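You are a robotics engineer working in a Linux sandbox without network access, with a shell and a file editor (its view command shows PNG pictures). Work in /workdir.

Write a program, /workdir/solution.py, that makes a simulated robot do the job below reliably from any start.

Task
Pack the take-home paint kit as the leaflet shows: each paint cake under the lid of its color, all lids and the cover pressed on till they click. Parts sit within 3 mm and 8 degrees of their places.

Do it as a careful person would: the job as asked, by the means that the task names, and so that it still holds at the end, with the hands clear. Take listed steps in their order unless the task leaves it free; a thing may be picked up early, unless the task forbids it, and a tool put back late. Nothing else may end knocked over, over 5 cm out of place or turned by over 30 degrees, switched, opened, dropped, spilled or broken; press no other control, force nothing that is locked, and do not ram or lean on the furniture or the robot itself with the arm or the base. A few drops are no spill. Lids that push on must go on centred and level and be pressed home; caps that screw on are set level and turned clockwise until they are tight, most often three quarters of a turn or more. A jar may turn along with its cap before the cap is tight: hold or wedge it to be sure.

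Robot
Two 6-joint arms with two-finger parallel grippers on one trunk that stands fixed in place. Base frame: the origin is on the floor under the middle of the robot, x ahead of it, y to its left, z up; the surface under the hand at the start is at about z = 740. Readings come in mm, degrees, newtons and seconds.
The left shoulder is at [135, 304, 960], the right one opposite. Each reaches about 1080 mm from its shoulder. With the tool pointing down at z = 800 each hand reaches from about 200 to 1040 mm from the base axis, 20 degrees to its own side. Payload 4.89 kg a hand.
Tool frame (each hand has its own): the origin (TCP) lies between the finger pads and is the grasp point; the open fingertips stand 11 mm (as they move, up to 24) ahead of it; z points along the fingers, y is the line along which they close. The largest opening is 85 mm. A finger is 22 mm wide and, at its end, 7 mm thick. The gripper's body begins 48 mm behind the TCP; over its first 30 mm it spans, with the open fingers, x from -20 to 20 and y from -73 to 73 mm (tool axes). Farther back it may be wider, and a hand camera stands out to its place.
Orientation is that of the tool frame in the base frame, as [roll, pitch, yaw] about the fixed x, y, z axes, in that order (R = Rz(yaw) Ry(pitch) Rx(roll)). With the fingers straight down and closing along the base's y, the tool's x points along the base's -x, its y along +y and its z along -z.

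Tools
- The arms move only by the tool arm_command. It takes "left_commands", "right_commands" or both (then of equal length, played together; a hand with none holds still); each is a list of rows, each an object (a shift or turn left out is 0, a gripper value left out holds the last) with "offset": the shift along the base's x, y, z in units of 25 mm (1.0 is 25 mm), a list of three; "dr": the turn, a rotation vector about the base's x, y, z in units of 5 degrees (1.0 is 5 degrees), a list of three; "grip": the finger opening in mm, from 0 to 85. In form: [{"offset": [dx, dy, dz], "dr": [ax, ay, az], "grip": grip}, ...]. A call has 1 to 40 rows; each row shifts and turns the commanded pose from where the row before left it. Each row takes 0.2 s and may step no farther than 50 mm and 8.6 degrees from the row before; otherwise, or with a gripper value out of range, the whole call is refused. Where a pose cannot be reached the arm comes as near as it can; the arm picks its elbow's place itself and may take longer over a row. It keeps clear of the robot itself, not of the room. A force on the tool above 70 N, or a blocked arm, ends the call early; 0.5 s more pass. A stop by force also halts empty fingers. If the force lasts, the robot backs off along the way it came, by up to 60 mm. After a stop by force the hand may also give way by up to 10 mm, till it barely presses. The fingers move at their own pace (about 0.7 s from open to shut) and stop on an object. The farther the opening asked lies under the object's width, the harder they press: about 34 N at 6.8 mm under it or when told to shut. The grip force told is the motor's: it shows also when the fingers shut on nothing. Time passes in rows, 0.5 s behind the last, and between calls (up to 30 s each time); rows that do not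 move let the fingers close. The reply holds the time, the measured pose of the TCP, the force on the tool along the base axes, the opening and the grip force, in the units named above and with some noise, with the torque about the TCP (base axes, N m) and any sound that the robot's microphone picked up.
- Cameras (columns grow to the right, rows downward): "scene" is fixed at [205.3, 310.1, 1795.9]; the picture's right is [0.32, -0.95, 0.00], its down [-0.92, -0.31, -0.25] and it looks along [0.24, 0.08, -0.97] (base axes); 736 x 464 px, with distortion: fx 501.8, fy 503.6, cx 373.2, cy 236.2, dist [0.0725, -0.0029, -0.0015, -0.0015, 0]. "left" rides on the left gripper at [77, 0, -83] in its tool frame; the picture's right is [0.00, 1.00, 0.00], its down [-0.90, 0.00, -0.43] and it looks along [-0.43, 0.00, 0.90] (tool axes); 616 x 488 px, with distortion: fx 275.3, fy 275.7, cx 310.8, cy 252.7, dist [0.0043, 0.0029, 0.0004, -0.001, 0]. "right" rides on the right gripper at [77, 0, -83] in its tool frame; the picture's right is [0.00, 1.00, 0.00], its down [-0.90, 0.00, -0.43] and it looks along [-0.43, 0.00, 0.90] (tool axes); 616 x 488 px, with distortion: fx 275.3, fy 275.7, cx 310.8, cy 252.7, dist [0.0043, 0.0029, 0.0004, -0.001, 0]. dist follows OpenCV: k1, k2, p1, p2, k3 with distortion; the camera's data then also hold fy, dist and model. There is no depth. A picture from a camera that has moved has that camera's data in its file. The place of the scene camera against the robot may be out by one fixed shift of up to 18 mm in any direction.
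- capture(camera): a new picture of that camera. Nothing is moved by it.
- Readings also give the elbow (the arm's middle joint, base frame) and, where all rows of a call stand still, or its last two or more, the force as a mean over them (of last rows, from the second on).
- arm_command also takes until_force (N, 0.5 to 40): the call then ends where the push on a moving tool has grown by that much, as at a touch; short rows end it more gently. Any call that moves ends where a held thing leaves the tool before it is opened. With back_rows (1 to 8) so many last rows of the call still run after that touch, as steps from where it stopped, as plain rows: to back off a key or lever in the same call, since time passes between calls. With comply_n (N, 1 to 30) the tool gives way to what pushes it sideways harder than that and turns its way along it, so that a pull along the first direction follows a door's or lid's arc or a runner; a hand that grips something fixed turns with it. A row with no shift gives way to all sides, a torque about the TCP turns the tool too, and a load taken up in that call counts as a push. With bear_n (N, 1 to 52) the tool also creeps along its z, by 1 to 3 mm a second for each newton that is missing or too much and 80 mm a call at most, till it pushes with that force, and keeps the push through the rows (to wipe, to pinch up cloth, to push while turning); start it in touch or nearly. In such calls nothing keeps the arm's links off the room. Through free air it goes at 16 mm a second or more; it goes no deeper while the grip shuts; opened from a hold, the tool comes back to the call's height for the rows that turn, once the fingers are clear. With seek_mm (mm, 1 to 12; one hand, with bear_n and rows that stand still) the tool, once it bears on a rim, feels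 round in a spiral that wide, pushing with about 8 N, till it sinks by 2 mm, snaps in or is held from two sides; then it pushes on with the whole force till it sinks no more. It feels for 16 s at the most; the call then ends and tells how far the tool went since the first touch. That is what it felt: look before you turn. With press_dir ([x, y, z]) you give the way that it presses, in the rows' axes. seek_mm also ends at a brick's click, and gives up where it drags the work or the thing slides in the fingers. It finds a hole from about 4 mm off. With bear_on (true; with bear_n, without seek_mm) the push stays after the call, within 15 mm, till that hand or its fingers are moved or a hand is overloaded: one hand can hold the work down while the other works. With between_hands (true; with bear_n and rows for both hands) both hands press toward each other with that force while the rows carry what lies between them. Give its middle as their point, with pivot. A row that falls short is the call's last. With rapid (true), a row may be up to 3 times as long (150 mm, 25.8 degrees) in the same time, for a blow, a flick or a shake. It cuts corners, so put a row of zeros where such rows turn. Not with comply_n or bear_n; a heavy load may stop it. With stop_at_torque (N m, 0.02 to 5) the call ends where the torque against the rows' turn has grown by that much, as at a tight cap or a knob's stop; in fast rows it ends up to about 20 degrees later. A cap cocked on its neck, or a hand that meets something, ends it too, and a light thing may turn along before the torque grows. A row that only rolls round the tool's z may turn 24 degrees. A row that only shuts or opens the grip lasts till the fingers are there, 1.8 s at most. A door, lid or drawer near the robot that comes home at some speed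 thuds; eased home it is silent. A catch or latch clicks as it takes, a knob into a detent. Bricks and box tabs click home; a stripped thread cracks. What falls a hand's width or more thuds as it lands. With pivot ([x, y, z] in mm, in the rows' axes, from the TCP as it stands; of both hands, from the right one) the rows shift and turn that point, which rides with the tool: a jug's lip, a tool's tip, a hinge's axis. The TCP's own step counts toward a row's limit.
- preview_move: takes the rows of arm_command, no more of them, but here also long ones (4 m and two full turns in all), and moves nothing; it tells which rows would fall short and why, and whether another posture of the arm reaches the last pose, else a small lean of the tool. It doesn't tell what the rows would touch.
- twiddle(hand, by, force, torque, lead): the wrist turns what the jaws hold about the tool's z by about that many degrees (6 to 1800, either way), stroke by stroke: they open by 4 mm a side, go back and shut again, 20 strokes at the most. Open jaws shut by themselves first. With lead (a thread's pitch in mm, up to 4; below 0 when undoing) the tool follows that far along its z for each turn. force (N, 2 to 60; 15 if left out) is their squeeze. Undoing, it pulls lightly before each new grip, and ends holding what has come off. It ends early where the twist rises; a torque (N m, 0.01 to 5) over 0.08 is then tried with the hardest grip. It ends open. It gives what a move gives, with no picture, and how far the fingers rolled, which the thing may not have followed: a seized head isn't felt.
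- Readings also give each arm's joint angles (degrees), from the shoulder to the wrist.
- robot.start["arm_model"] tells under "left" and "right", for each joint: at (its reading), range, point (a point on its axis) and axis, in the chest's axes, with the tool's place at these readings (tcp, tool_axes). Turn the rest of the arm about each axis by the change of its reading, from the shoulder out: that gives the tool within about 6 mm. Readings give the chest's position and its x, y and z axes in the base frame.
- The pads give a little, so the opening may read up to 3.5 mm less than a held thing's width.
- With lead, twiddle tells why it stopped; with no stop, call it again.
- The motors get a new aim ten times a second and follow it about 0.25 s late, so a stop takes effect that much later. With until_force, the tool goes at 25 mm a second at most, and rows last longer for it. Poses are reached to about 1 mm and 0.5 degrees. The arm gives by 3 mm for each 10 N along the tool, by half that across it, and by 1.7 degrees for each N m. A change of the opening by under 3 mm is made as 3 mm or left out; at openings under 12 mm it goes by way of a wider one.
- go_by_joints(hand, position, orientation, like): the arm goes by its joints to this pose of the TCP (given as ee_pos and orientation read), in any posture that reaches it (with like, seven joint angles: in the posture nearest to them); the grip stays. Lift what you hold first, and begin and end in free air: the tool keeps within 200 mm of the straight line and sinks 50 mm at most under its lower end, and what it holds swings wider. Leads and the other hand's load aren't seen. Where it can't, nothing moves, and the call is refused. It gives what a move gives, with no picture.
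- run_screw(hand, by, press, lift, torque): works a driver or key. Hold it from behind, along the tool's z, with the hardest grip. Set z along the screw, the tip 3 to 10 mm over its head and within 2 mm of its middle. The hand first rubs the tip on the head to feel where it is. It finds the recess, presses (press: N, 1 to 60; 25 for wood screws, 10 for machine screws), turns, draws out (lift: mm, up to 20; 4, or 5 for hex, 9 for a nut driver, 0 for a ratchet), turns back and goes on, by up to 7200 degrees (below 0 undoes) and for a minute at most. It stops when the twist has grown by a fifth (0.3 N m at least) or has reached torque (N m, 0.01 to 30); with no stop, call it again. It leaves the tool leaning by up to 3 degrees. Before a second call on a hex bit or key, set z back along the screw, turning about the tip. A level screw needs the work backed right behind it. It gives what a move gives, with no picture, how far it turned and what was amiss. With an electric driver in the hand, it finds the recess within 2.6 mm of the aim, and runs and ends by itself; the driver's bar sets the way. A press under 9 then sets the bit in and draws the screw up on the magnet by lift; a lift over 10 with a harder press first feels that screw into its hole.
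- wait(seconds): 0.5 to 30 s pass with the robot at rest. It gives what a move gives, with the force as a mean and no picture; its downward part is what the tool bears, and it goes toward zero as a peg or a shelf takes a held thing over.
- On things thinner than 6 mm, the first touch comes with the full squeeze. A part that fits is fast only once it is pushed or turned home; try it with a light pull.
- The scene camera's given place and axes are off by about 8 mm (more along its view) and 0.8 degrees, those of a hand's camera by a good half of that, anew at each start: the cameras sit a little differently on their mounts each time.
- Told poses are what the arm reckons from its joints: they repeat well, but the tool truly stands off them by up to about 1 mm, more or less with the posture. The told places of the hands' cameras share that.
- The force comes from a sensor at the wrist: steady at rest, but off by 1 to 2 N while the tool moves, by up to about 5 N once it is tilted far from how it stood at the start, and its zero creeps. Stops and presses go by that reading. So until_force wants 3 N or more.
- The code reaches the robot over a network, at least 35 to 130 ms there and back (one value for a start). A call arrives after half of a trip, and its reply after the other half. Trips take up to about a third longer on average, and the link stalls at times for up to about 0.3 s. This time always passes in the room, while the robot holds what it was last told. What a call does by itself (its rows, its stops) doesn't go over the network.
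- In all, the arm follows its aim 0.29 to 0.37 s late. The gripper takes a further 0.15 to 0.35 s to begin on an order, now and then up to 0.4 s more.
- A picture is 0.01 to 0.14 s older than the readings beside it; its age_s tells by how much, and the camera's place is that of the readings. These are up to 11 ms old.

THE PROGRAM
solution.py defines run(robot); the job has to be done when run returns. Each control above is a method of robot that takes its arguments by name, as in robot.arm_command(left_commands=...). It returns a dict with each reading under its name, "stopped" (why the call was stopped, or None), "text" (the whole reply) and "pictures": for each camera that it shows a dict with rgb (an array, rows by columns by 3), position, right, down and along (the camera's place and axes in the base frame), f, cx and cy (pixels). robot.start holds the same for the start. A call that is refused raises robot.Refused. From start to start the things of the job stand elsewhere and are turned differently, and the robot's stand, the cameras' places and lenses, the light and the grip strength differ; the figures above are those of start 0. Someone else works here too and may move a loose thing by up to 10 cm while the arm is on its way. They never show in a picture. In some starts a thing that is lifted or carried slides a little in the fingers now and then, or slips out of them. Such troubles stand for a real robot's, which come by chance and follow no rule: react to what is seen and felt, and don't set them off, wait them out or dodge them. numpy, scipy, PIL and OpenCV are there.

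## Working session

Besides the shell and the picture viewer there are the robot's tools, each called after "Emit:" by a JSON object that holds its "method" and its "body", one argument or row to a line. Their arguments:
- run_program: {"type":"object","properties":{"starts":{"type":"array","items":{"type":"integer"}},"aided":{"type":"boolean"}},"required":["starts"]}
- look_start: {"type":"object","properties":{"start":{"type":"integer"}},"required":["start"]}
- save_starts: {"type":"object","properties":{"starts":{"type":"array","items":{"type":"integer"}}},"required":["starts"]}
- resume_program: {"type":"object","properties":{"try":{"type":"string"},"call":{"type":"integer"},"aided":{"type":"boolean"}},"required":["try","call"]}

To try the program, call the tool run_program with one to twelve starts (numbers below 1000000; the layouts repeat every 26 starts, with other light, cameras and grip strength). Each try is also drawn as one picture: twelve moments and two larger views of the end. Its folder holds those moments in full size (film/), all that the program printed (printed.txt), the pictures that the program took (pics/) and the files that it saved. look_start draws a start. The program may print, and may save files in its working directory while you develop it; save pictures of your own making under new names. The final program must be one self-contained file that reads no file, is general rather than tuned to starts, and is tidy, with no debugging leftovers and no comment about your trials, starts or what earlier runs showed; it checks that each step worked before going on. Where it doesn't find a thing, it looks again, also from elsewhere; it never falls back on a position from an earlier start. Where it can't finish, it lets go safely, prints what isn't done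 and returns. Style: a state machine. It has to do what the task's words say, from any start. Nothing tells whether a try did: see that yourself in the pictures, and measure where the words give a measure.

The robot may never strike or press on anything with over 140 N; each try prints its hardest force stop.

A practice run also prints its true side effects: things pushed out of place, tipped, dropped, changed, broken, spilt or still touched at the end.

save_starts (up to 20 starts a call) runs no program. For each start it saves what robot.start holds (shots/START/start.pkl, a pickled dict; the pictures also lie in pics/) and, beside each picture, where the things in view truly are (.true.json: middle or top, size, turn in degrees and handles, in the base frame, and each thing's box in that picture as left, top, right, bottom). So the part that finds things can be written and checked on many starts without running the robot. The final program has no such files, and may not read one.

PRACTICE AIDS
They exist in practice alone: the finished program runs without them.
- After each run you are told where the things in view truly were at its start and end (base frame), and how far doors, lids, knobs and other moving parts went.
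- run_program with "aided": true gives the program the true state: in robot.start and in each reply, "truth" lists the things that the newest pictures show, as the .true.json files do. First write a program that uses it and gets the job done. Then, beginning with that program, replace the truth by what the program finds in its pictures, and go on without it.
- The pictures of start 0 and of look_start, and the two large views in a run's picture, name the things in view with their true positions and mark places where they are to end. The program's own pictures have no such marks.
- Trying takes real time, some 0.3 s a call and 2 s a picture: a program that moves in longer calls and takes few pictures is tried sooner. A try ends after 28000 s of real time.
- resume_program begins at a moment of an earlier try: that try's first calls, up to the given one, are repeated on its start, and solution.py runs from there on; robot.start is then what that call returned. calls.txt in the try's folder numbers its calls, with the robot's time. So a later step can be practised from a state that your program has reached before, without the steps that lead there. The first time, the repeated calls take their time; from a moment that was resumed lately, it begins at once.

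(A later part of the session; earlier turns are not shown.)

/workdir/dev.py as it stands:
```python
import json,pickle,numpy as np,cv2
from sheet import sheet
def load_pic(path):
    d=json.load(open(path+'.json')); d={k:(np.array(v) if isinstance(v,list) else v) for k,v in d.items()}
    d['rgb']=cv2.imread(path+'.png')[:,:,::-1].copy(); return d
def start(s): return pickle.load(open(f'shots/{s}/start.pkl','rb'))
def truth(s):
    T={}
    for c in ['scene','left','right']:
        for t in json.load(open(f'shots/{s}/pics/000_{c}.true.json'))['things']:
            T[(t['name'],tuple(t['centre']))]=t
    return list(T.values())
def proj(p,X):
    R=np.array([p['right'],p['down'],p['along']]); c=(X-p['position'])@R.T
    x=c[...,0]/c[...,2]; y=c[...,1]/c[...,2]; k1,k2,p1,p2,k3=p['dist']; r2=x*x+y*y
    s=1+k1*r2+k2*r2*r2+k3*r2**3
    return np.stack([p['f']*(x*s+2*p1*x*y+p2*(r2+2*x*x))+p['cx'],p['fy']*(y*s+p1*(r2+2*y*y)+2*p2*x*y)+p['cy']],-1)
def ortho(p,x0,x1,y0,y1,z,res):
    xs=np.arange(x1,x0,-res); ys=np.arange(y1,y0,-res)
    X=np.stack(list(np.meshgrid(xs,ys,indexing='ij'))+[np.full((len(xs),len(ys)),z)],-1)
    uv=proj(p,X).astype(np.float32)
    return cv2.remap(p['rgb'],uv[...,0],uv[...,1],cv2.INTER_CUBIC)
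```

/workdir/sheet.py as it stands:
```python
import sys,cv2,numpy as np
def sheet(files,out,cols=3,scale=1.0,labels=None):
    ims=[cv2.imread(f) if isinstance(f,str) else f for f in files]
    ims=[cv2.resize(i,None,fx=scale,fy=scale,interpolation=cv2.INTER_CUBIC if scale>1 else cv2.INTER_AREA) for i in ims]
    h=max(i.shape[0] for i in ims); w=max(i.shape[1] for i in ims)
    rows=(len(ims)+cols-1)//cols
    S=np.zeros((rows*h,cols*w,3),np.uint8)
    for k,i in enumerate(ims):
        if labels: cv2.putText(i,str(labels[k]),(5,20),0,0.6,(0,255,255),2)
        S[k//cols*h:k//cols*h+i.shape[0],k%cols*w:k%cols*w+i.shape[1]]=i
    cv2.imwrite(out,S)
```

View /workdir/v/a.png

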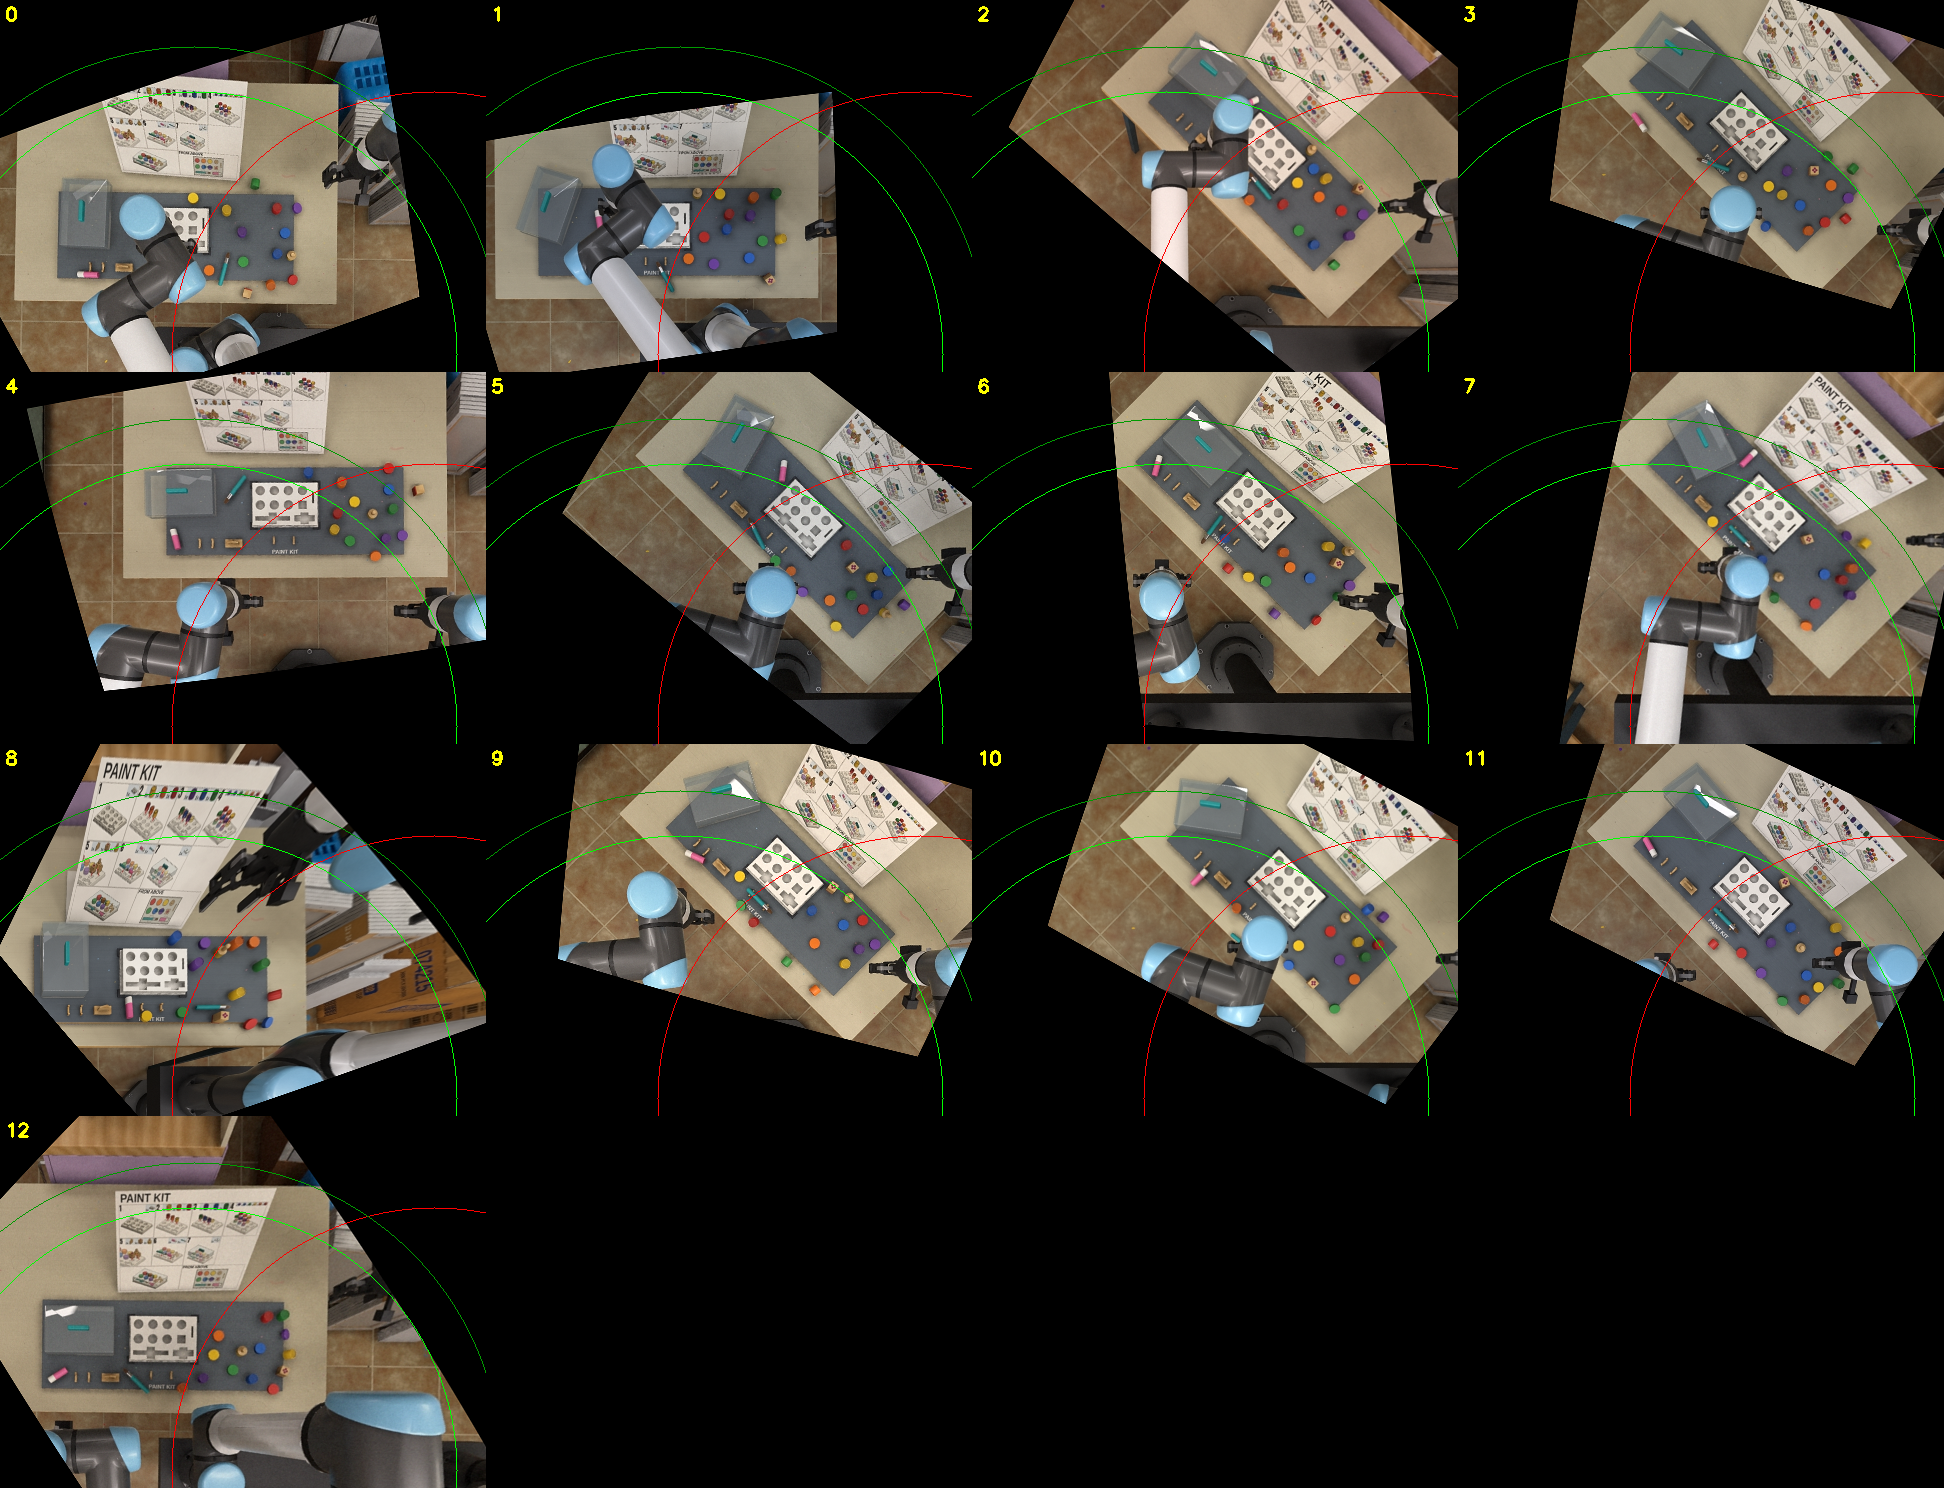

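View /workdir/v/b.png

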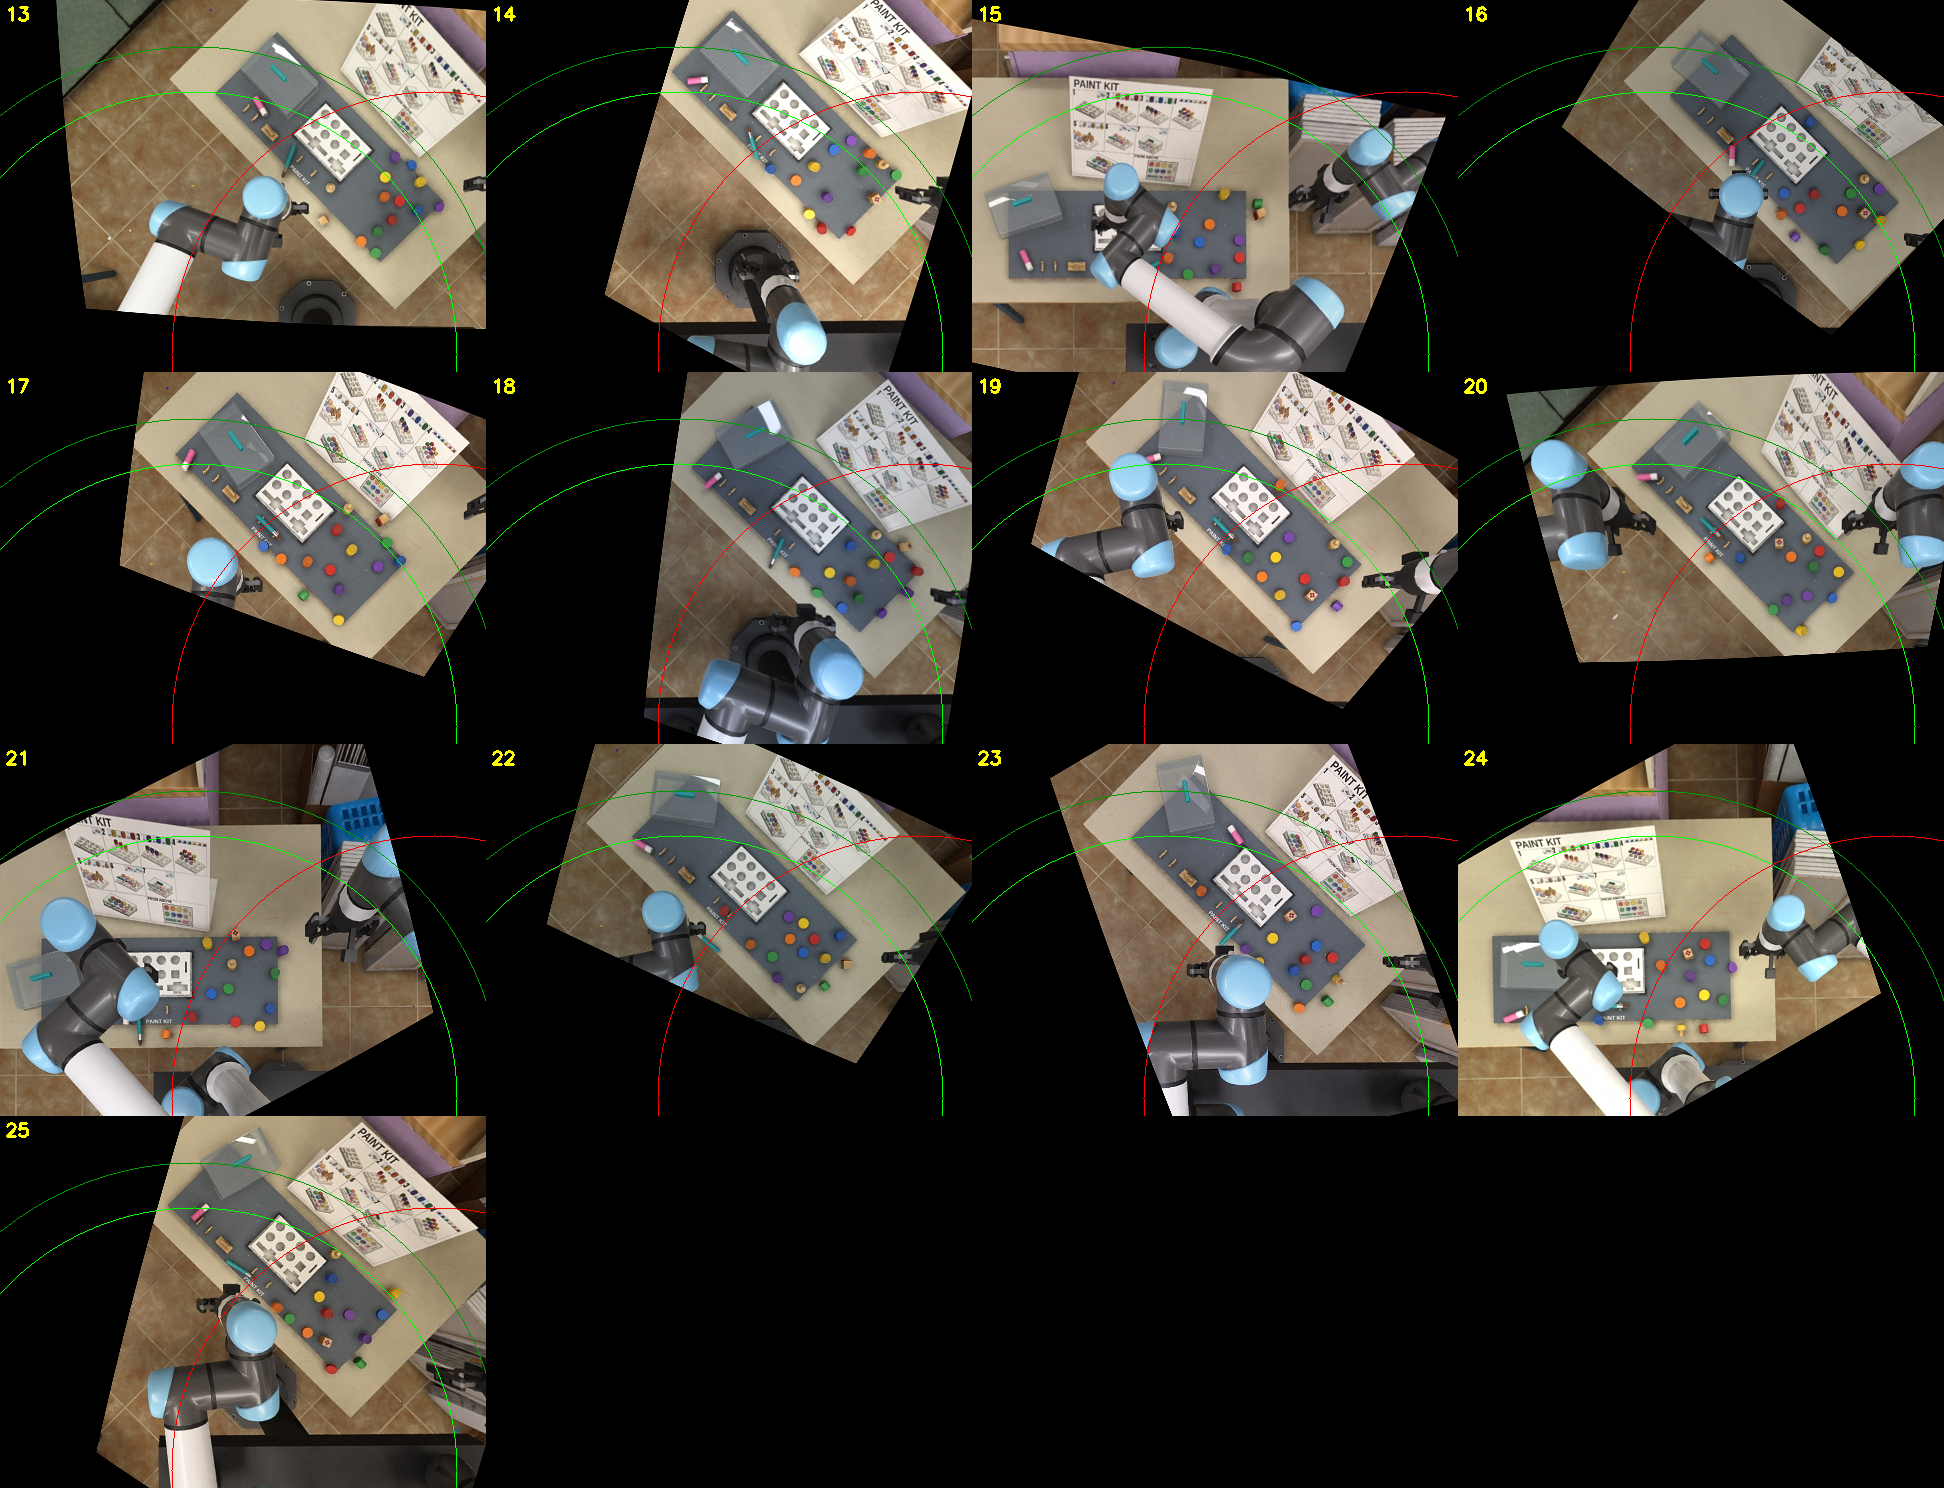

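```bash
cd /workdir; cat > kin_t.py <<'E'
from dev import *
from scipy.spatial.transform import Rotation as Rot
def fk(q,s):
    q1,q2,_,q4,q5,q6,q7=np.radians(q)
    psi=-q1; u=np.array([np.cos(psi),np.sin(psi),0]); v=np.array([-np.sin(psi),np.cos(psi),0]); z=np.array([0,0,1.])
    d=lambda a:u*np.sin(a)+z*np.cos(a)
    al=q2+q4-q5+np.pi/2; w=d(al); n=d(al+np.pi/2); de=q6-np.pi/2
    t=n*np.cos(de)+v*np.sin(de)
    C=np.array([60,420,960.])+425*d(q2)+392*d(q2+q4)-134*v+100*w
    m=np.cross(t,w)
    x=-w*np.cos(q7)+m*np.sin(q7)
    p=C+242*t
    M=np.array([1,s,1])
    return p*M,x*M,t*M
for s in range(26):
    d=start(s)
    for h,sg in(('left',1),('right',-1)):
        q=d[h+'_joint angles']; p,x,t=fk(q,sg); R=Rot.from_euler('xyz',d[h+'_orientation'],degrees=True).as_matrix()
        print(s,h,q,np.round(p-d[h+'_ee_pos'],1),np.round(x-R[:,0],3),np.round(t-R[:,2],3), d['arm_model'][h]['range']==start(0)['arm_model'][h]['range'],d['arm_model'][h]['point'][0]) if h=='left' or s<4 or q[5]<0 else 0
E
python3 kin_t.py; pip list 2>/dev/null | head -40; which gcc g++ cc
```

```text
0 left [-32.9, -27.2, 0.0, 130.2, 103.2, 90.0, -32.9] [-0.1 -0.1  0.3] [-0.     0.002  0.001] [-0.001  0.    -0.   ] True [60.0, 420.0, 0.0]
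0 right [28.2, 22.2, 0.0, 82.3, 104.5, 90.0, 28.2] [0.2 0.1 0.3] [ 0.  0. -0.] [ 0. -0.  0.] True [60.0, -420.0, 0.0]
1 left [-37.8, -7.3, 0.0, 119.4, 112.2, 90.0, -37.9] [0.1 0.2 0.6] [ 0.     0.002 -0.001] [0.001 0.001 0.   ] True [60.0, 420.0, 0.0]
1 right [43.3, 10.8, 0.0, 85.7, 96.5, 90.0, 43.4] [ 0.1 -0.5  0.1] [ 0.     0.002 -0.   ] [0. 0. 0.] True [60.0, -420.0, 0.0]
2 left [-0.4, 16.1, 0.0, 82.6, 98.7, 90.0, -0.4] [-0.4 -0.6  0.2] [ 0. -0. -0.] [0. 0. 0.] True [60.0, 420.0, 0.0]
2 right [9.9, 0.7, 0.0, 98.3, 98.9, 90.0, 9.8] [-0.2  0.4 -0.6] [0.    0.    0.002] [-0.002 -0.     0.   ] True [60.0, -420.0, 0.0]
3 left [17.3, 9.0, 0.0, 92.7, 101.8, 90.0, 17.3] [ 0.1 -0.   0.3] [-0. -0.  0.] [-0.     0.001 -0.   ] True [60.0, 420.0, 0.0]
3 right [-6.0, -3.4, 0.0, 115.9, 112.6, 90.0, -6.0] [-0.3  0.1  0.1] [-0. -0.  0.] [-0. -0.  0.] True [60.0, -420.0, 0.0]
4 left [9.7, 1.1, 0.0, 101.1, 102.2, 90.0, 9.7] [-0.2  0.4  0.1] [ 0.  0. -0.] [0. 0. 0.] True [60.0, 420.0, 0.0]
5 left [16.1, 7.2, 0.0, 91.1, 98.2, 90.0, 16.1] [-0.2 -0.5 -0.1] [-0. -0. -0.] [0. 0. 0.] True [60.0, 420.0, 0.0]
6 left [-14.5, 8.6, 0.0, 101.0, 109.6, 90.0, -14.4] [ 0.2  0.3 -0.2] [ 0.    -0.002 -0.   ] [0. 0. 0.] True [60.0, 420.0, 0.0]
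7 left [6.9, 17.7, 0.0, 91.5, 109.3, 90.0, 6.9] [-0.1 -0.4  0.3] [-0.     0.002  0.   ] [-0. -0.  0.] True [60.0, 420.0, 0.0]
8 left [-34.8, -4.0, 0.0, 114.3, 110.4, 89.9, -34.7] [0.3 0.8 0.4] [ 0.    -0.002 -0.001] [0.001 0.001 0.   ] True [60.0, 420.0, 0.0]
9 left [-5.9, 12.7, 0.0, 90.2, 102.8, 90.0, -5.9] [ 0.   0.5 -0.6] [0.    0.    0.002] [-0.002 -0.     0.   ] True [60.0, 420.0, 0.0]
10 left [18.9, 11.0, 0.0, 92.1, 103.1, 90.0, 18.9] [-0.1 -0.4  0.3] [ 0. -0. -0.] [0. 0. 0.] True [60.0, 420.0, 0.0]
11 left [-3.3, -4.3, 0.0, 111.2, 106.9, 90.0, -3.3] [-0.1 -0.2  0. ] [ 0.  0. -0.] [0. 0. 0.] True [60.0, 420.0, 0.0]
12 left [-93.6, -13.3, 0.0, 117.6, 104.3, 89.9, -93.6] [-0.2  0.4 -0.1] [-0.  0.  0.] [-0.  0.  0.] True [60.0, 420.0, 0.0]
13 left [19.2, 12.6, 0.0, 95.3, 108.0, 90.0, 19.2] [0.5 0.2 0.2] [ 0.    -0.    -0.002] [ 0.002 -0.001  0.   ] True [60.0, 420.0, 0.0]
14 left [9.8, 2.5, 0.0, 105.0, 107.5, 90.0, 9.9] [ 0.2  0.3 -0.3] [ 0.  0. -0.] [ 0. -0.  0.] True [60.0, 420.0, 0.0]
15 left [-48.0, -17.0, 0.0, 124.1, 107.0, 90.0, -48.0] [-0.1 -0.4 -0. ] [-0.     0.    -0.001] [ 0.001  0.    -0.   ] True [60.0, 420.0, 0.0]
16 left [13.6, 20.3, 0.0, 82.5, 102.9, 90.0, 13.6] [ 0.1 -0.4  0.4] [-0.     0.002 -0.002] [ 0.002 -0.     0.   ] True [60.0, 420.0, 0.0]
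17 left [5.3, -3.0, 0.0, 106.3, 103.2, 90.0, 5.4] [-0.2  0.4 -0.6] [ 0.    -0.002  0.002] [-0.002  0.     0.   ] True [60.0, 420.0, 0.0]
18 left [20.6, 12.0, 0.0, 85.1, 97.1, 90.0, 20.7] [-0.   0.3  0.2] [-0.  0.  0.] [0. 0. 0.] True [60.0, 420.0, 0.0]
19 left [-13.2, 17.3, 0.0, 86.2, 103.5, 90.0, -13.2] [ 0.2 -0.2  0.1] [ 0. -0.  0.] [0. 0. 0.] True [60.0, 420.0, 0.0]
20 left [-9.8, 12.9, 0.0, 93.1, 106.0, 89.7, -9.9] [ 0.1 -0.2  0.2] [-0.    -0.     0.001] [-0.001  0.    -0.   ] True [60.0, 420.0, 0.0]
21 left [-42.5, -26.2, 0.0, 118.3, 92.1, 90.0, -42.6] [-0.4 -0.2 -0.3] [ 0.     0.002 -0.   ] [0. 0. 0.] True [60.0, 420.0, 0.0]
22 left [-11.2, 7.6, 0.0, 99.7, 107.3, 90.0, -11.2] [ 0.2 -0.   0.1] [ 0. -0. -0.] [0. 0. 0.] True [60.0, 420.0, 0.0]
23 left [-2.4, -4.4, 0.0, 100.4, 96.0, 90.0, -2.4] [-0.  -0.4 -0. ] [ 0.  0. -0.] [0. 0. 0.] True [60.0, 420.0, 0.0]
24 left [-40.5, -21.4, 0.0, 119.8, 98.4, 90.0, -40.5] [-0.2  0.3  0.1] [ 0.  0. -0.] [0. 0. 0.] True [60.0, 420.0, 0.0]
25 left [-7.5, 18.4, 0.0, 85.5, 103.8, 90.0, -7.4] [-0.5  0.4 -0.1] [0.    0.    0.002] [-0.002 -0.     0.   ] True [60.0, 420.0, 0.0]which: no gcc in (/usr/local/sbin:/usr/local/bin:/usr/sbin:/usr/bin:/sbin:/bin)
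which: no g++ in (/usr/local/sbin:/usr/local/bin:/usr/sbin:/usr/bin:/sbin:/bin)
which: no cc in (/usr/local/sbin:/usr/local/bin:/usr/sbin:/usr/bin:/sbin:/bin)
```

```bash
cd /workdir; cat > xlib.py <<'E'
import numpy as np, time, pickle
from scipy.spatial.transform import Rotation as Rot
def Rof(o): return Rot.from_euler('xyz',o,degrees=True).as_matrix()
DOWN=np.diag([-1.,1,-1])
def Rz(a): return Rot.from_euler('z',a,degrees=True).as_matrix()
def Ry(a): return Rot.from_euler('y',a,degrees=True).as_matrix()
def Rx(a): return Rot.from_euler('x',a,degrees=True).as_matrix()
class X:
    def __init__(s,robot):
        s.robot=robot; s.r=robot.start; s.pics=[]
        s.cmd={h:(np.array(s.r[h+'_ee_pos']),Rof(s.r[h+'_orientation'])) for h in('left','right')}
    def move(s,p,R=None,grip=None,hand='left',step=40,still=0,**kw):
        p0,R0=s.cmd[hand]
        if R is None:R=R0
        d=np.array(p,float)-p0; w=Rot.from_matrix(R@R0.T).as_rotvec(degrees=True)
        n=int(max(1,np.ceil(np.linalg.norm(d)/step),np.ceil(np.linalg.norm(w)/8)))
        rows=[dict(offset=list(d/n/25),dr=list(w/n/5)) for i in range(n)]+[dict(offset=[0,0,0])]*still
        if grip is not None: rows[0]['grip']=grip
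        t=time.time()
        r=s.robot.arm_command(**{hand+'_commands':rows},**kw); s.r=r
        s.cmd[hand]=(np.array(p,float),R)
        e=np.array(r[hand+'_ee_pos'])-p; er=Rot.from_matrix(Rof(r[hand+'_orientation'])@R.T).as_rotvec(degrees=True)
        print('move',hand,np.round(p,1),'err',e.round(1),er.round(1),'t',r['t'],'F',r[hand+'_wrist_force'],'open',r[hand+'_opening'],r['stopped'],'real %.1f'%(time.time()-t),[l for l in r['text'].split('\n') if not l.startswith(('left','right','chest','t:'))])
        if r['stopped']: s.sync(hand)
        return r
    def sync(s,hand='left'): s.cmd[hand]=(np.array(s.r[hand+'_ee_pos']),Rof(s.r[hand+'_orientation']))
    def rel(s,d,hand='left',**kw): return s.move(s.cmd[hand][0]+d,hand=hand,**kw)
    def shot(s,cam='left',tag=''):
        r=s.robot.capture(camera=cam); p=dict(r['pictures'][cam]); p['tag']=tag; p['cam']=cam
        p['read']={k:v for k,v in s.r.items() if k not in('pictures',)}
        s.pics.append(p); return p
    def save(s): pickle.dump(s.pics,open('pics.pkl','wb'))
E
cat > solution.py <<'E'
import sys; sys.path.insert(0,'/workdir')
from xlib import *
def run(robot):
    x=X(robot)
    x.move([520,480,860],DOWN)
    for i in range(2): x.rel([0,0,0])
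    for i in range(6): x.rel([0.3,0,0])
    for i in range(6): x.rel([-0.3,0,0])
    for i in range(4): x.rel([0,0.5,0])
    for i in range(4): x.rel([0,-0.5,0])
    for i in range(3): x.rel([0,0,-0.5])
    for i in range(3): x.rel([0,0,0.5])
    for yaw,tilt in[(0,0),(0,20),(0,-15),(60,10),(120,10),(165,10),(90,10),(-60,10),(-120,10),(-60,0)]:
        R=Rz(yaw)@Ry(tilt)@DOWN
        along=R@[-0.43,0,0.9]; cam=np.array([495,480,770])-along*200+Rz(yaw)@[30,0,0]
        x.move(cam-R@[77,0,-83],R,still=1); x.shot(tag='cal')
    # cover views
    for p,R in[([500,800,920],DOWN),([560,800,900],Ry(15)@DOWN),([540,760,900],Rz(90)@DOWN),([540,700,860],Rz(90)@Ry(-20)@DOWN),([430,800,850],Ry(-20)@DOWN)]:
        x.move(p,R,still=1); x.shot(tag='cover')
    x.move([400,700,900],DOWN)
    for p,R in[([380,675,830],DOWN),([340,675,800],Ry(-25)@DOWN),([380,675,840],Rz(90)@DOWN),([370,790,820],DOWN)]:
        x.move(p,R,still=1); x.shot(tag='house')
    # gripper shape seen by the right camera
    x.move([450,260,960],DOWN)
    Rr=Rz(90)@Ry(-64.5)@DOWN
    x.move([450,-60,1090],Rr,hand='right',still=1)
    for yaw in(0,90):
        for g in (85,45,20,0):
            x.move([450,260,960],Rz(yaw)@DOWN,grip=g,still=5); x.shot('right',tag='grip'); 
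            if yaw==0:x.shot('left',tag='fing')
    x.save()
E
```

```text
(no output)
```

Emit:
{"method": "run_program", "body": {
  "starts": [0]
}}

```text
start 0: the program ran to its end; ended at 110 s after 90 calls; force stops 0; side effects: none; picture: runs/005_start0/film.png
truly, at the start (base frame, mm): paint cake middle [583.0, 140.0, 766.0], turned -45.0 degrees; paint cake middle [315.0, 157.0, 760.0], turned 87.0 degrees; paint cake middle [574.0, 316.0, 766.0], turned -107.0 degrees; paint cake middle [674.0, 215.0, 756.0], turned 83.0 degrees; paint cake middle [423.0, 137.0, 766.0], turned -4.0 degrees; paint cake middle [498.0, 261.0, 766.0], turned -9.0 degrees; paint dauber middle [419.0, 86.0, 771.0], turned -19.0 degrees; flower stamp middle [285.0, 240.0, 754.0], turned 161.0 degrees; wooden house middle [370.0, 675.0, 772.0], turned -90.0 degrees; kit brush middle [369.0, 322.0, 759.0], turned -14.0 degrees; paste stick middle [343.0, 799.0, 762.0], turned 89.0 degrees; paint lid middle [335.0, 78.0, 753.0], turned -114.0 degrees; paint lid middle [364.0, 375.0, 757.0], turned 1.0 degrees; paint lid middle [619.0, 435.0, 757.0], turned -86.0 degrees; paint lid middle [396.0, 255.0, 757.0], turned -5.0 degrees; paint lid middle [500.0, 108.0, 757.0], turned -145.0 degrees
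truly, at the end (base frame, mm): paint cake middle [583.0, 140.0, 766.0], turned -45.0 degrees; paint cake middle [315.0, 157.0, 760.0], turned 87.0 degrees; paint cake middle [574.0, 316.0, 766.0], turned -107.0 degrees; paint cake middle [674.0, 215.0, 756.0], turned 83.0 degrees; paint cake middle [423.0, 137.0, 766.0], turned -4.0 degrees; paint cake middle [498.0, 261.0, 766.0], turned -9.0 degrees; paint dauber middle [419.0, 86.0, 771.0], turned -19.0 degrees; flower stamp middle [285.0, 240.0, 754.0], turned 161.0 degrees; wooden house middle [370.0, 675.0, 772.0], turned -90.0 degrees; kit brush middle [369.0, 322.0, 759.0], turned -14.0 degrees; paste stick middle [343.0, 799.0, 762.0], turned 89.0 degrees; paint lid middle [335.0, 78.0, 753.0], turned -114.0 degrees; paint lid middle [364.0, 375.0, 757.0], turned 1.0 degrees; paint lid middle [619.0, 435.0, 757.0], turned -86.0 degrees; paint lid middle [396.0, 255.0, 757.0], turned -5.0 degrees; paint lid middle [500.0, 108.0, 757.0], turned -145.0 degrees
67.1] err [0.8 1.2 0.5] [ 0.   0.1 -0.2] t 51.9 F [-0.4, -0.5, -0.1] open 85.3 None real 2.8 []
move left [505.5 461.8 867. ] err [ 0.5  0.9 -0.1] [0.  0.1 0.2] t 54.8 F [-0.7, -0.6, -0.1] open 85.3 None real 2.8 []
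move left [500 800 920] err [0.8 1.1 0.3] [ 0.1  0.2 -0. ] t 57.6 F [-0.2, -0.9, -0.1] open 85.3 None real 3.0 []
move left [560 800 900] err [ 1.1  0.5 -0.2] [ 0.1  0.3 -0. ] t 59.1 F [0.1, -0.7, 0.4] open 85.3 None real 1.2 []
move left [540 760 900] err [0.3 1.5 0.2] [ 0.1 -0.1  0.3] t 62.6 F [-0.2, -0.9, -0.2] open 85.3 None real 3.7 []
move left [540 700 860] err [0.4 1.2 0.5] [-0.2 -0.1  0.3] t 64.3 F [-0.3, 0.1, -0.2] open 85.3 None real 1.9 []
move left [430 800 850] err [-0.2  1.3  1.1] [ 0.1 -0.3  0. ] t 67.8 F [-1.1, 0.0, -1.0] open 85.3 None real 3.5 []
move left [400 700 900] err [0.1 1.  0.6] [0.1 0.  0.3] t 69.2 F [-0.6, -0.4, -0.4] open 85.3 None real 1.5 []
move left [380 675 830] err [-0.1  0.9  1.1] [-0.   0.1  0.3] t 70.6 F [-0.2, -0.3, 0.2] open 85.3 None real 1.8 []
move left [340 675 800] err [0.4 1.5 0.9] [-0.1  0.1  0.1] t 72.5 F [-1.4, 0.2, -1.0] open 85.3 None real 1.9 []
move left [380 675 840] err [-0.4  0.9  1. ] [0.1 0.1 0. ] t 75.9 F [-0.3, -0.5, -0.3] open 85.3 None real 3.6 []
move left [370 790 820] err [0.2 1.  0.2] [ 0.1 -0.1  0.1] t 79.4 F [0.2, -1.0, 0.1] open 85.3 None real 3.5 []
move left [450 260 960] err [-0.9  0.8  0. ] [ 0.1 -0.2  0.1] t 83.2 F [0.2, 0.3, -0.1] open 85.3 None real 2.9 []
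move right [ 450  -60 1090] err [0.5 0.3 0.2] [ 0.2 -0.1 -0.2] t 87.0 F [0.8, 4.7, -1.5] open 85.3 None real 4.5 []
move left [450 260 960] err [-0.2  0.7  0.1] [ 0.  -0.2  0.1] t 88.9 F [-0.5, -0.1, 0.2] open 85.3 None real 1.9 []
move left [450 260 960] err [-0.2  0.7  0.1] [ 0.  -0.2  0.1] t 91.7 F [-0.5, 0.0, 0.0] open 45.2 None real 2.4 []
move left [450 260 960] err [-0.2  0.7  0.1] [ 0.  -0.2  0.1] t 94.3 F [-0.4, 0.0, 0.0] open 20.3 None real 2.3 []
move left [450 260 960] err [-0.2  0.7  0.1] [ 0.  -0.2  0.1] t 96.9 F [-0.4, 0.1, 0.1] open 0.0 None real 2.4 []
move left [450 260 960] err [-0.4  0.7  0.1] [0.1 0.  0.2] t 101.3 F [-0.5, 0.0, 0.0] open 85.3 None real 4.1 []
move left [450 260 960] err [-0.4  0.7  0.1] [0.1 0.  0.2] t 104.2 F [-0.7, -0.1, -0.1] open 45.2 None real 2.4 []
move left [450 260 960] err [-0.4  0.7  0.1] [0.1 0.  0.2] t 107.1 F [-0.6, 0.2, 0.0] open 20.3 None real 2.5 []
move left [450 260 960] err [-0.4  0.7  0.1] [0.1 0.  0.2] t 109.6 F [-0.7, -0.1, -0.1] open 0.0 None real 3.1 []
```

```bash
cd /workdir; head -42 runs/005_start0/printed.txt | cut -c1-150; python3 -c "
from dev import *
P=pickle.load(open('runs/005_start0/pics.pkl','rb'))
g=lambda t:[p['rgb'][::-1,::-1,::-1].copy() for p in P if p['tag']==t]
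sheet(g('cal'),'v/a.png',4,0.8); sheet(g('cover')+g('house'),'v/b.png',3,1); sheet(g('grip')+g('fing'),'v/c.png',4,0.8)
"
```

```text
move left [520 480 860] err [-0.3 -0.3  0.3] [ 0.1  0.1 -0. ] t 1.9 F [-0.6, -0.5, 0.1] open 85.3 None real 2.1 []
move left [520. 480. 860.] err [-0.4  0.   0.1] [ 0.1 -0.2  0.1] t 2.8 F [-0.5, -0.2, -0.4] open 85.3 None real 1.1 []
move left [520. 480. 860.] err [-0.5  0.   0.1] [ 0.1 -0.2  0.1] t 3.8 F [-0.6, -0.3, -0.3] open 85.3 None real 1.2 []
move left [520.3 480.  860. ] err [-0.8  0.   0.1] [ 0.1 -0.2  0.1] t 4.7 F [-0.4, -0.3, -0.4] open 85.3 None real 1.1 []
move left [520.6 480.  860. ] err [-0.2  0.1  0.3] [ 0.1 -0.1  0.1] t 5.7 F [0.0, -0.4, -0.3] open 85.3 None real 1.0 []
move left [520.9 480.  860. ] err [-0.4  0.1  0.4] [ 0.1 -0.2  0.1] t 6.6 F [0.0, -0.4, -0.2] open 85.3 None real 1.7 []
move left [521.2 480.  860. ] err [-0.7  0.1  0.4] [ 0.1 -0.2  0.1] t 7.7 F [-0.1, -0.5, -0.4] open 85.3 None real 1.0 []
move left [521.5 480.  860. ] err [-1.   0.1  0.4] [ 0.1 -0.2  0.1] t 8.6 F [-0.1, -0.4, -0.2] open 85.3 None real 0.8 []
move left [521.8 480.  860. ] err [-0.6  0.4  0.3] [ 0.1 -0.2  0.1] t 9.6 F [-0.7, -0.7, 0.0] open 85.3 None real 1.1 []
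move left [521.5 480.  860. ] err [-0.3  0.5  0.3] [ 0.1 -0.2  0.1] t 10.5 F [-0.6, -0.7, 0.0] open 85.3 None real 0.9 []
move left [521.2 480.  860. ] err [-0.6  0.2  0.4] [ 0.1 -0.2  0.1] t 11.5 F [-0.3, -0.4, 0.0] open 85.3 None real 1.1 []
move left [520.9 480.  860. ] err [-0.3  0.1  0.3] [ 0.1 -0.2  0.1] t 12.5 F [-0.5, -0.1, 0.1] open 85.3 None real 1.8 []
move left [520.6 480.  860. ] err [0.  0.1 0.3] [ 0.1 -0.2  0.1] t 13.4 F [-0.5, -0.5, 0.2] open 85.3 None real 1.1 []
move left [520.3 480.  860. ] err [0.3 0.1 0.3] [ 0.1 -0.2  0.1] t 14.4 F [-0.4, -0.5, 0.1] open 85.3 None real 0.9 []
move left [520. 480. 860.] err [-0.4 -0.2  0.3] [ 0.1 -0.2  0.1] t 15.3 F [-0.6, -0.7, 0.1] open 85.3 None real 1.0 []
move left [520.  480.5 860. ] err [-0.4 -0.7  0.2] [ 0.1 -0.2  0.1] t 16.2 F [-0.6, -0.4, 0.0] open 85.3 None real 1.0 []
move left [520. 481. 860.] err [-0.6  0.   0.3] [ 0.1 -0.2  0.1] t 17.2 F [-0.5, -0.4, 0.0] open 85.3 None real 1.1 []
move left [520.  481.5 860. ] err [-0.6 -0.5  0.3] [ 0.1 -0.2  0.1] t 18.1 F [-0.6, -0.5, -0.1] open 85.3 None real 1.5 []
move left [520. 482. 860.] err [-0.3  0.1  0.1] [ 0.1 -0.2  0.1] t 19.0 F [-0.5, -0.3, -0.1] open 85.3 None real 1.2 []
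move left [520.  481.5 860. ] err [-0.3  0.6  0.1] [ 0.1 -0.2  0.1] t 20.0 F [-0.5, -0.3, -0.1] open 85.3 None real 0.8 []
move left [520. 481. 860.] err [0.1 0.1 0.1] [ 0.1 -0.2  0.1] t 20.9 F [-0.3, -0.7, -0.1] open 85.3 None real 0.9 []
move left [520.  480.5 860. ] err [-0.8  0.2  0.2] [ 0.1 -0.2  0.1] t 21.9 F [-0.1, -0.7, 0.0] open 85.3 None real 1.1 []
move left [520. 480. 860.] err [-0.5 -0.3  0.2] [ 0.1 -0.2  0.1] t 22.8 F [-0.7, -0.1, -0.9] open 85.3 None real 1.0 []
move left [520.  480.  859.5] err [-0.5 -0.3  0.7] [ 0.1 -0.2  0.1] t 23.8 F [-0.8, -0.1, -0.8] open 85.3 None real 1.9 []
move left [520. 480. 859.] err [-0.5 -0.2  0.3] [ 0.1 -0.2  0.1] t 24.7 F [-0.4, -0.3, -0.4] open 85.3 None real 1.1 []
move left [520.  480.  858.5] err [-0.5 -0.2  0.9] [ 0.1 -0.2  0.1] t 25.7 F [-0.4, -0.1, -0.6] open 85.3 None real 1.2 []
move left [520. 480. 859.] err [-0.5 -0.2  0.3] [ 0.1 -0.2  0.1] t 26.6 F [-0.3, -0.2, -0.5] open 85.3 None real 1.0 []
move left [520.  480.  859.5] err [-0.6  0.   0.9] [ 0.1 -0.2  0.1] t 27.6 F [-0.5, -0.4, -0.2] open 85.3 None real 1.2 []
move left [520. 480. 860.] err [-0.6  0.   0.3] [ 0.1 -0.2  0.1] t 28.5 F [-0.6, -0.2, -0.2] open 85.3 None real 1.1 []
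move left [516. 480. 867.] err [-0.7 -0.4  0.1] [ 0.1 -0.2  0.1] t 29.6 F [-0.3, -0.5, -0.2] open 85.3 None real 1.9 []
move left [549.7 480.  864.2] err [-0.8  0.   0.5] [0.1 0.  0.1] t 31.3 F [0.0, -0.7, 0.2] open 85.3 None real 1.8 []
move left [491.2 480.  861.4] err [ 0.1 -0.1  0.9] [-0.1  0.1  0.1] t 33.4 F [-0.9, 0.4, -1.1] open 85.3 None real 2.3 []
move left [514.  512.9 867.1] err [-0.9  0.8 -0.2] [ 0.   0.2 -0.1] t 36.3 F [-0.7, -0.7, -0.5] open 85.3 None real 3.6 []
move left [476.  512.9 867.1] err [-0.1  0.1 -0.1] [-0.2  0.1 -0. ] t 39.0 F [-0.3, -0.2, -0.2] open 85.3 None real 2.8 []
move left [458.3 489.8 867.1] err [0.3 0.3 0.4] [-0.2 -0.   0.1] t 41.3 F [-0.5, -0.2, -0.5] open 85.3 None real 2.4 []
move left [495.  518.  867.1] err [0.1 0.4 0.1] [0.1 0.  0.1] t 44.4 F [-0.4, -1.0, -0.1] open 85.3 None real 3.2 []
move left [514.  447.1 867.1] err [-0.1  0.9  0.3] [0.1 0.1 0.2] t 49.2 F [-0.1, -0.2, 0.1] open 85.3 None real 4.8 []
move left [476.  447.1 867.1] err [0.8 1.2 0.5] [ 0.   0.1 -0.2] t 51.9 F [-0.4, -0.5, -0.1] open 85.3 None real 2.8 []
move left [505.5 461.8 867. ] err [ 0.5  0.9 -0.1] [0.  0.1 0.2] t 54.8 F [-0.7, -0.6, -0.1] open 85.3 None real 2.8 []
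move left [500 800 920] err [0.8 1.1 0.3] [ 0.1  0.2 -0. ] t 57.6 F [-0.2, -0.9, -0.1] open 85.3 None real 3.0 []
move left [560 800 900] err [ 1.1  0.5 -0.2] [ 0.1  0.3 -0. ] t 59.1 F [0.1, -0.7, 0.4] open 85.3 None real 1.2 []
move left [540 760 900] err [0.3 1.5 0.2] [ 0.1 -0.1  0.3] t 62.6 F [-0.2, -0.9, -0.2] open 85.3 None real 3.7 []
```

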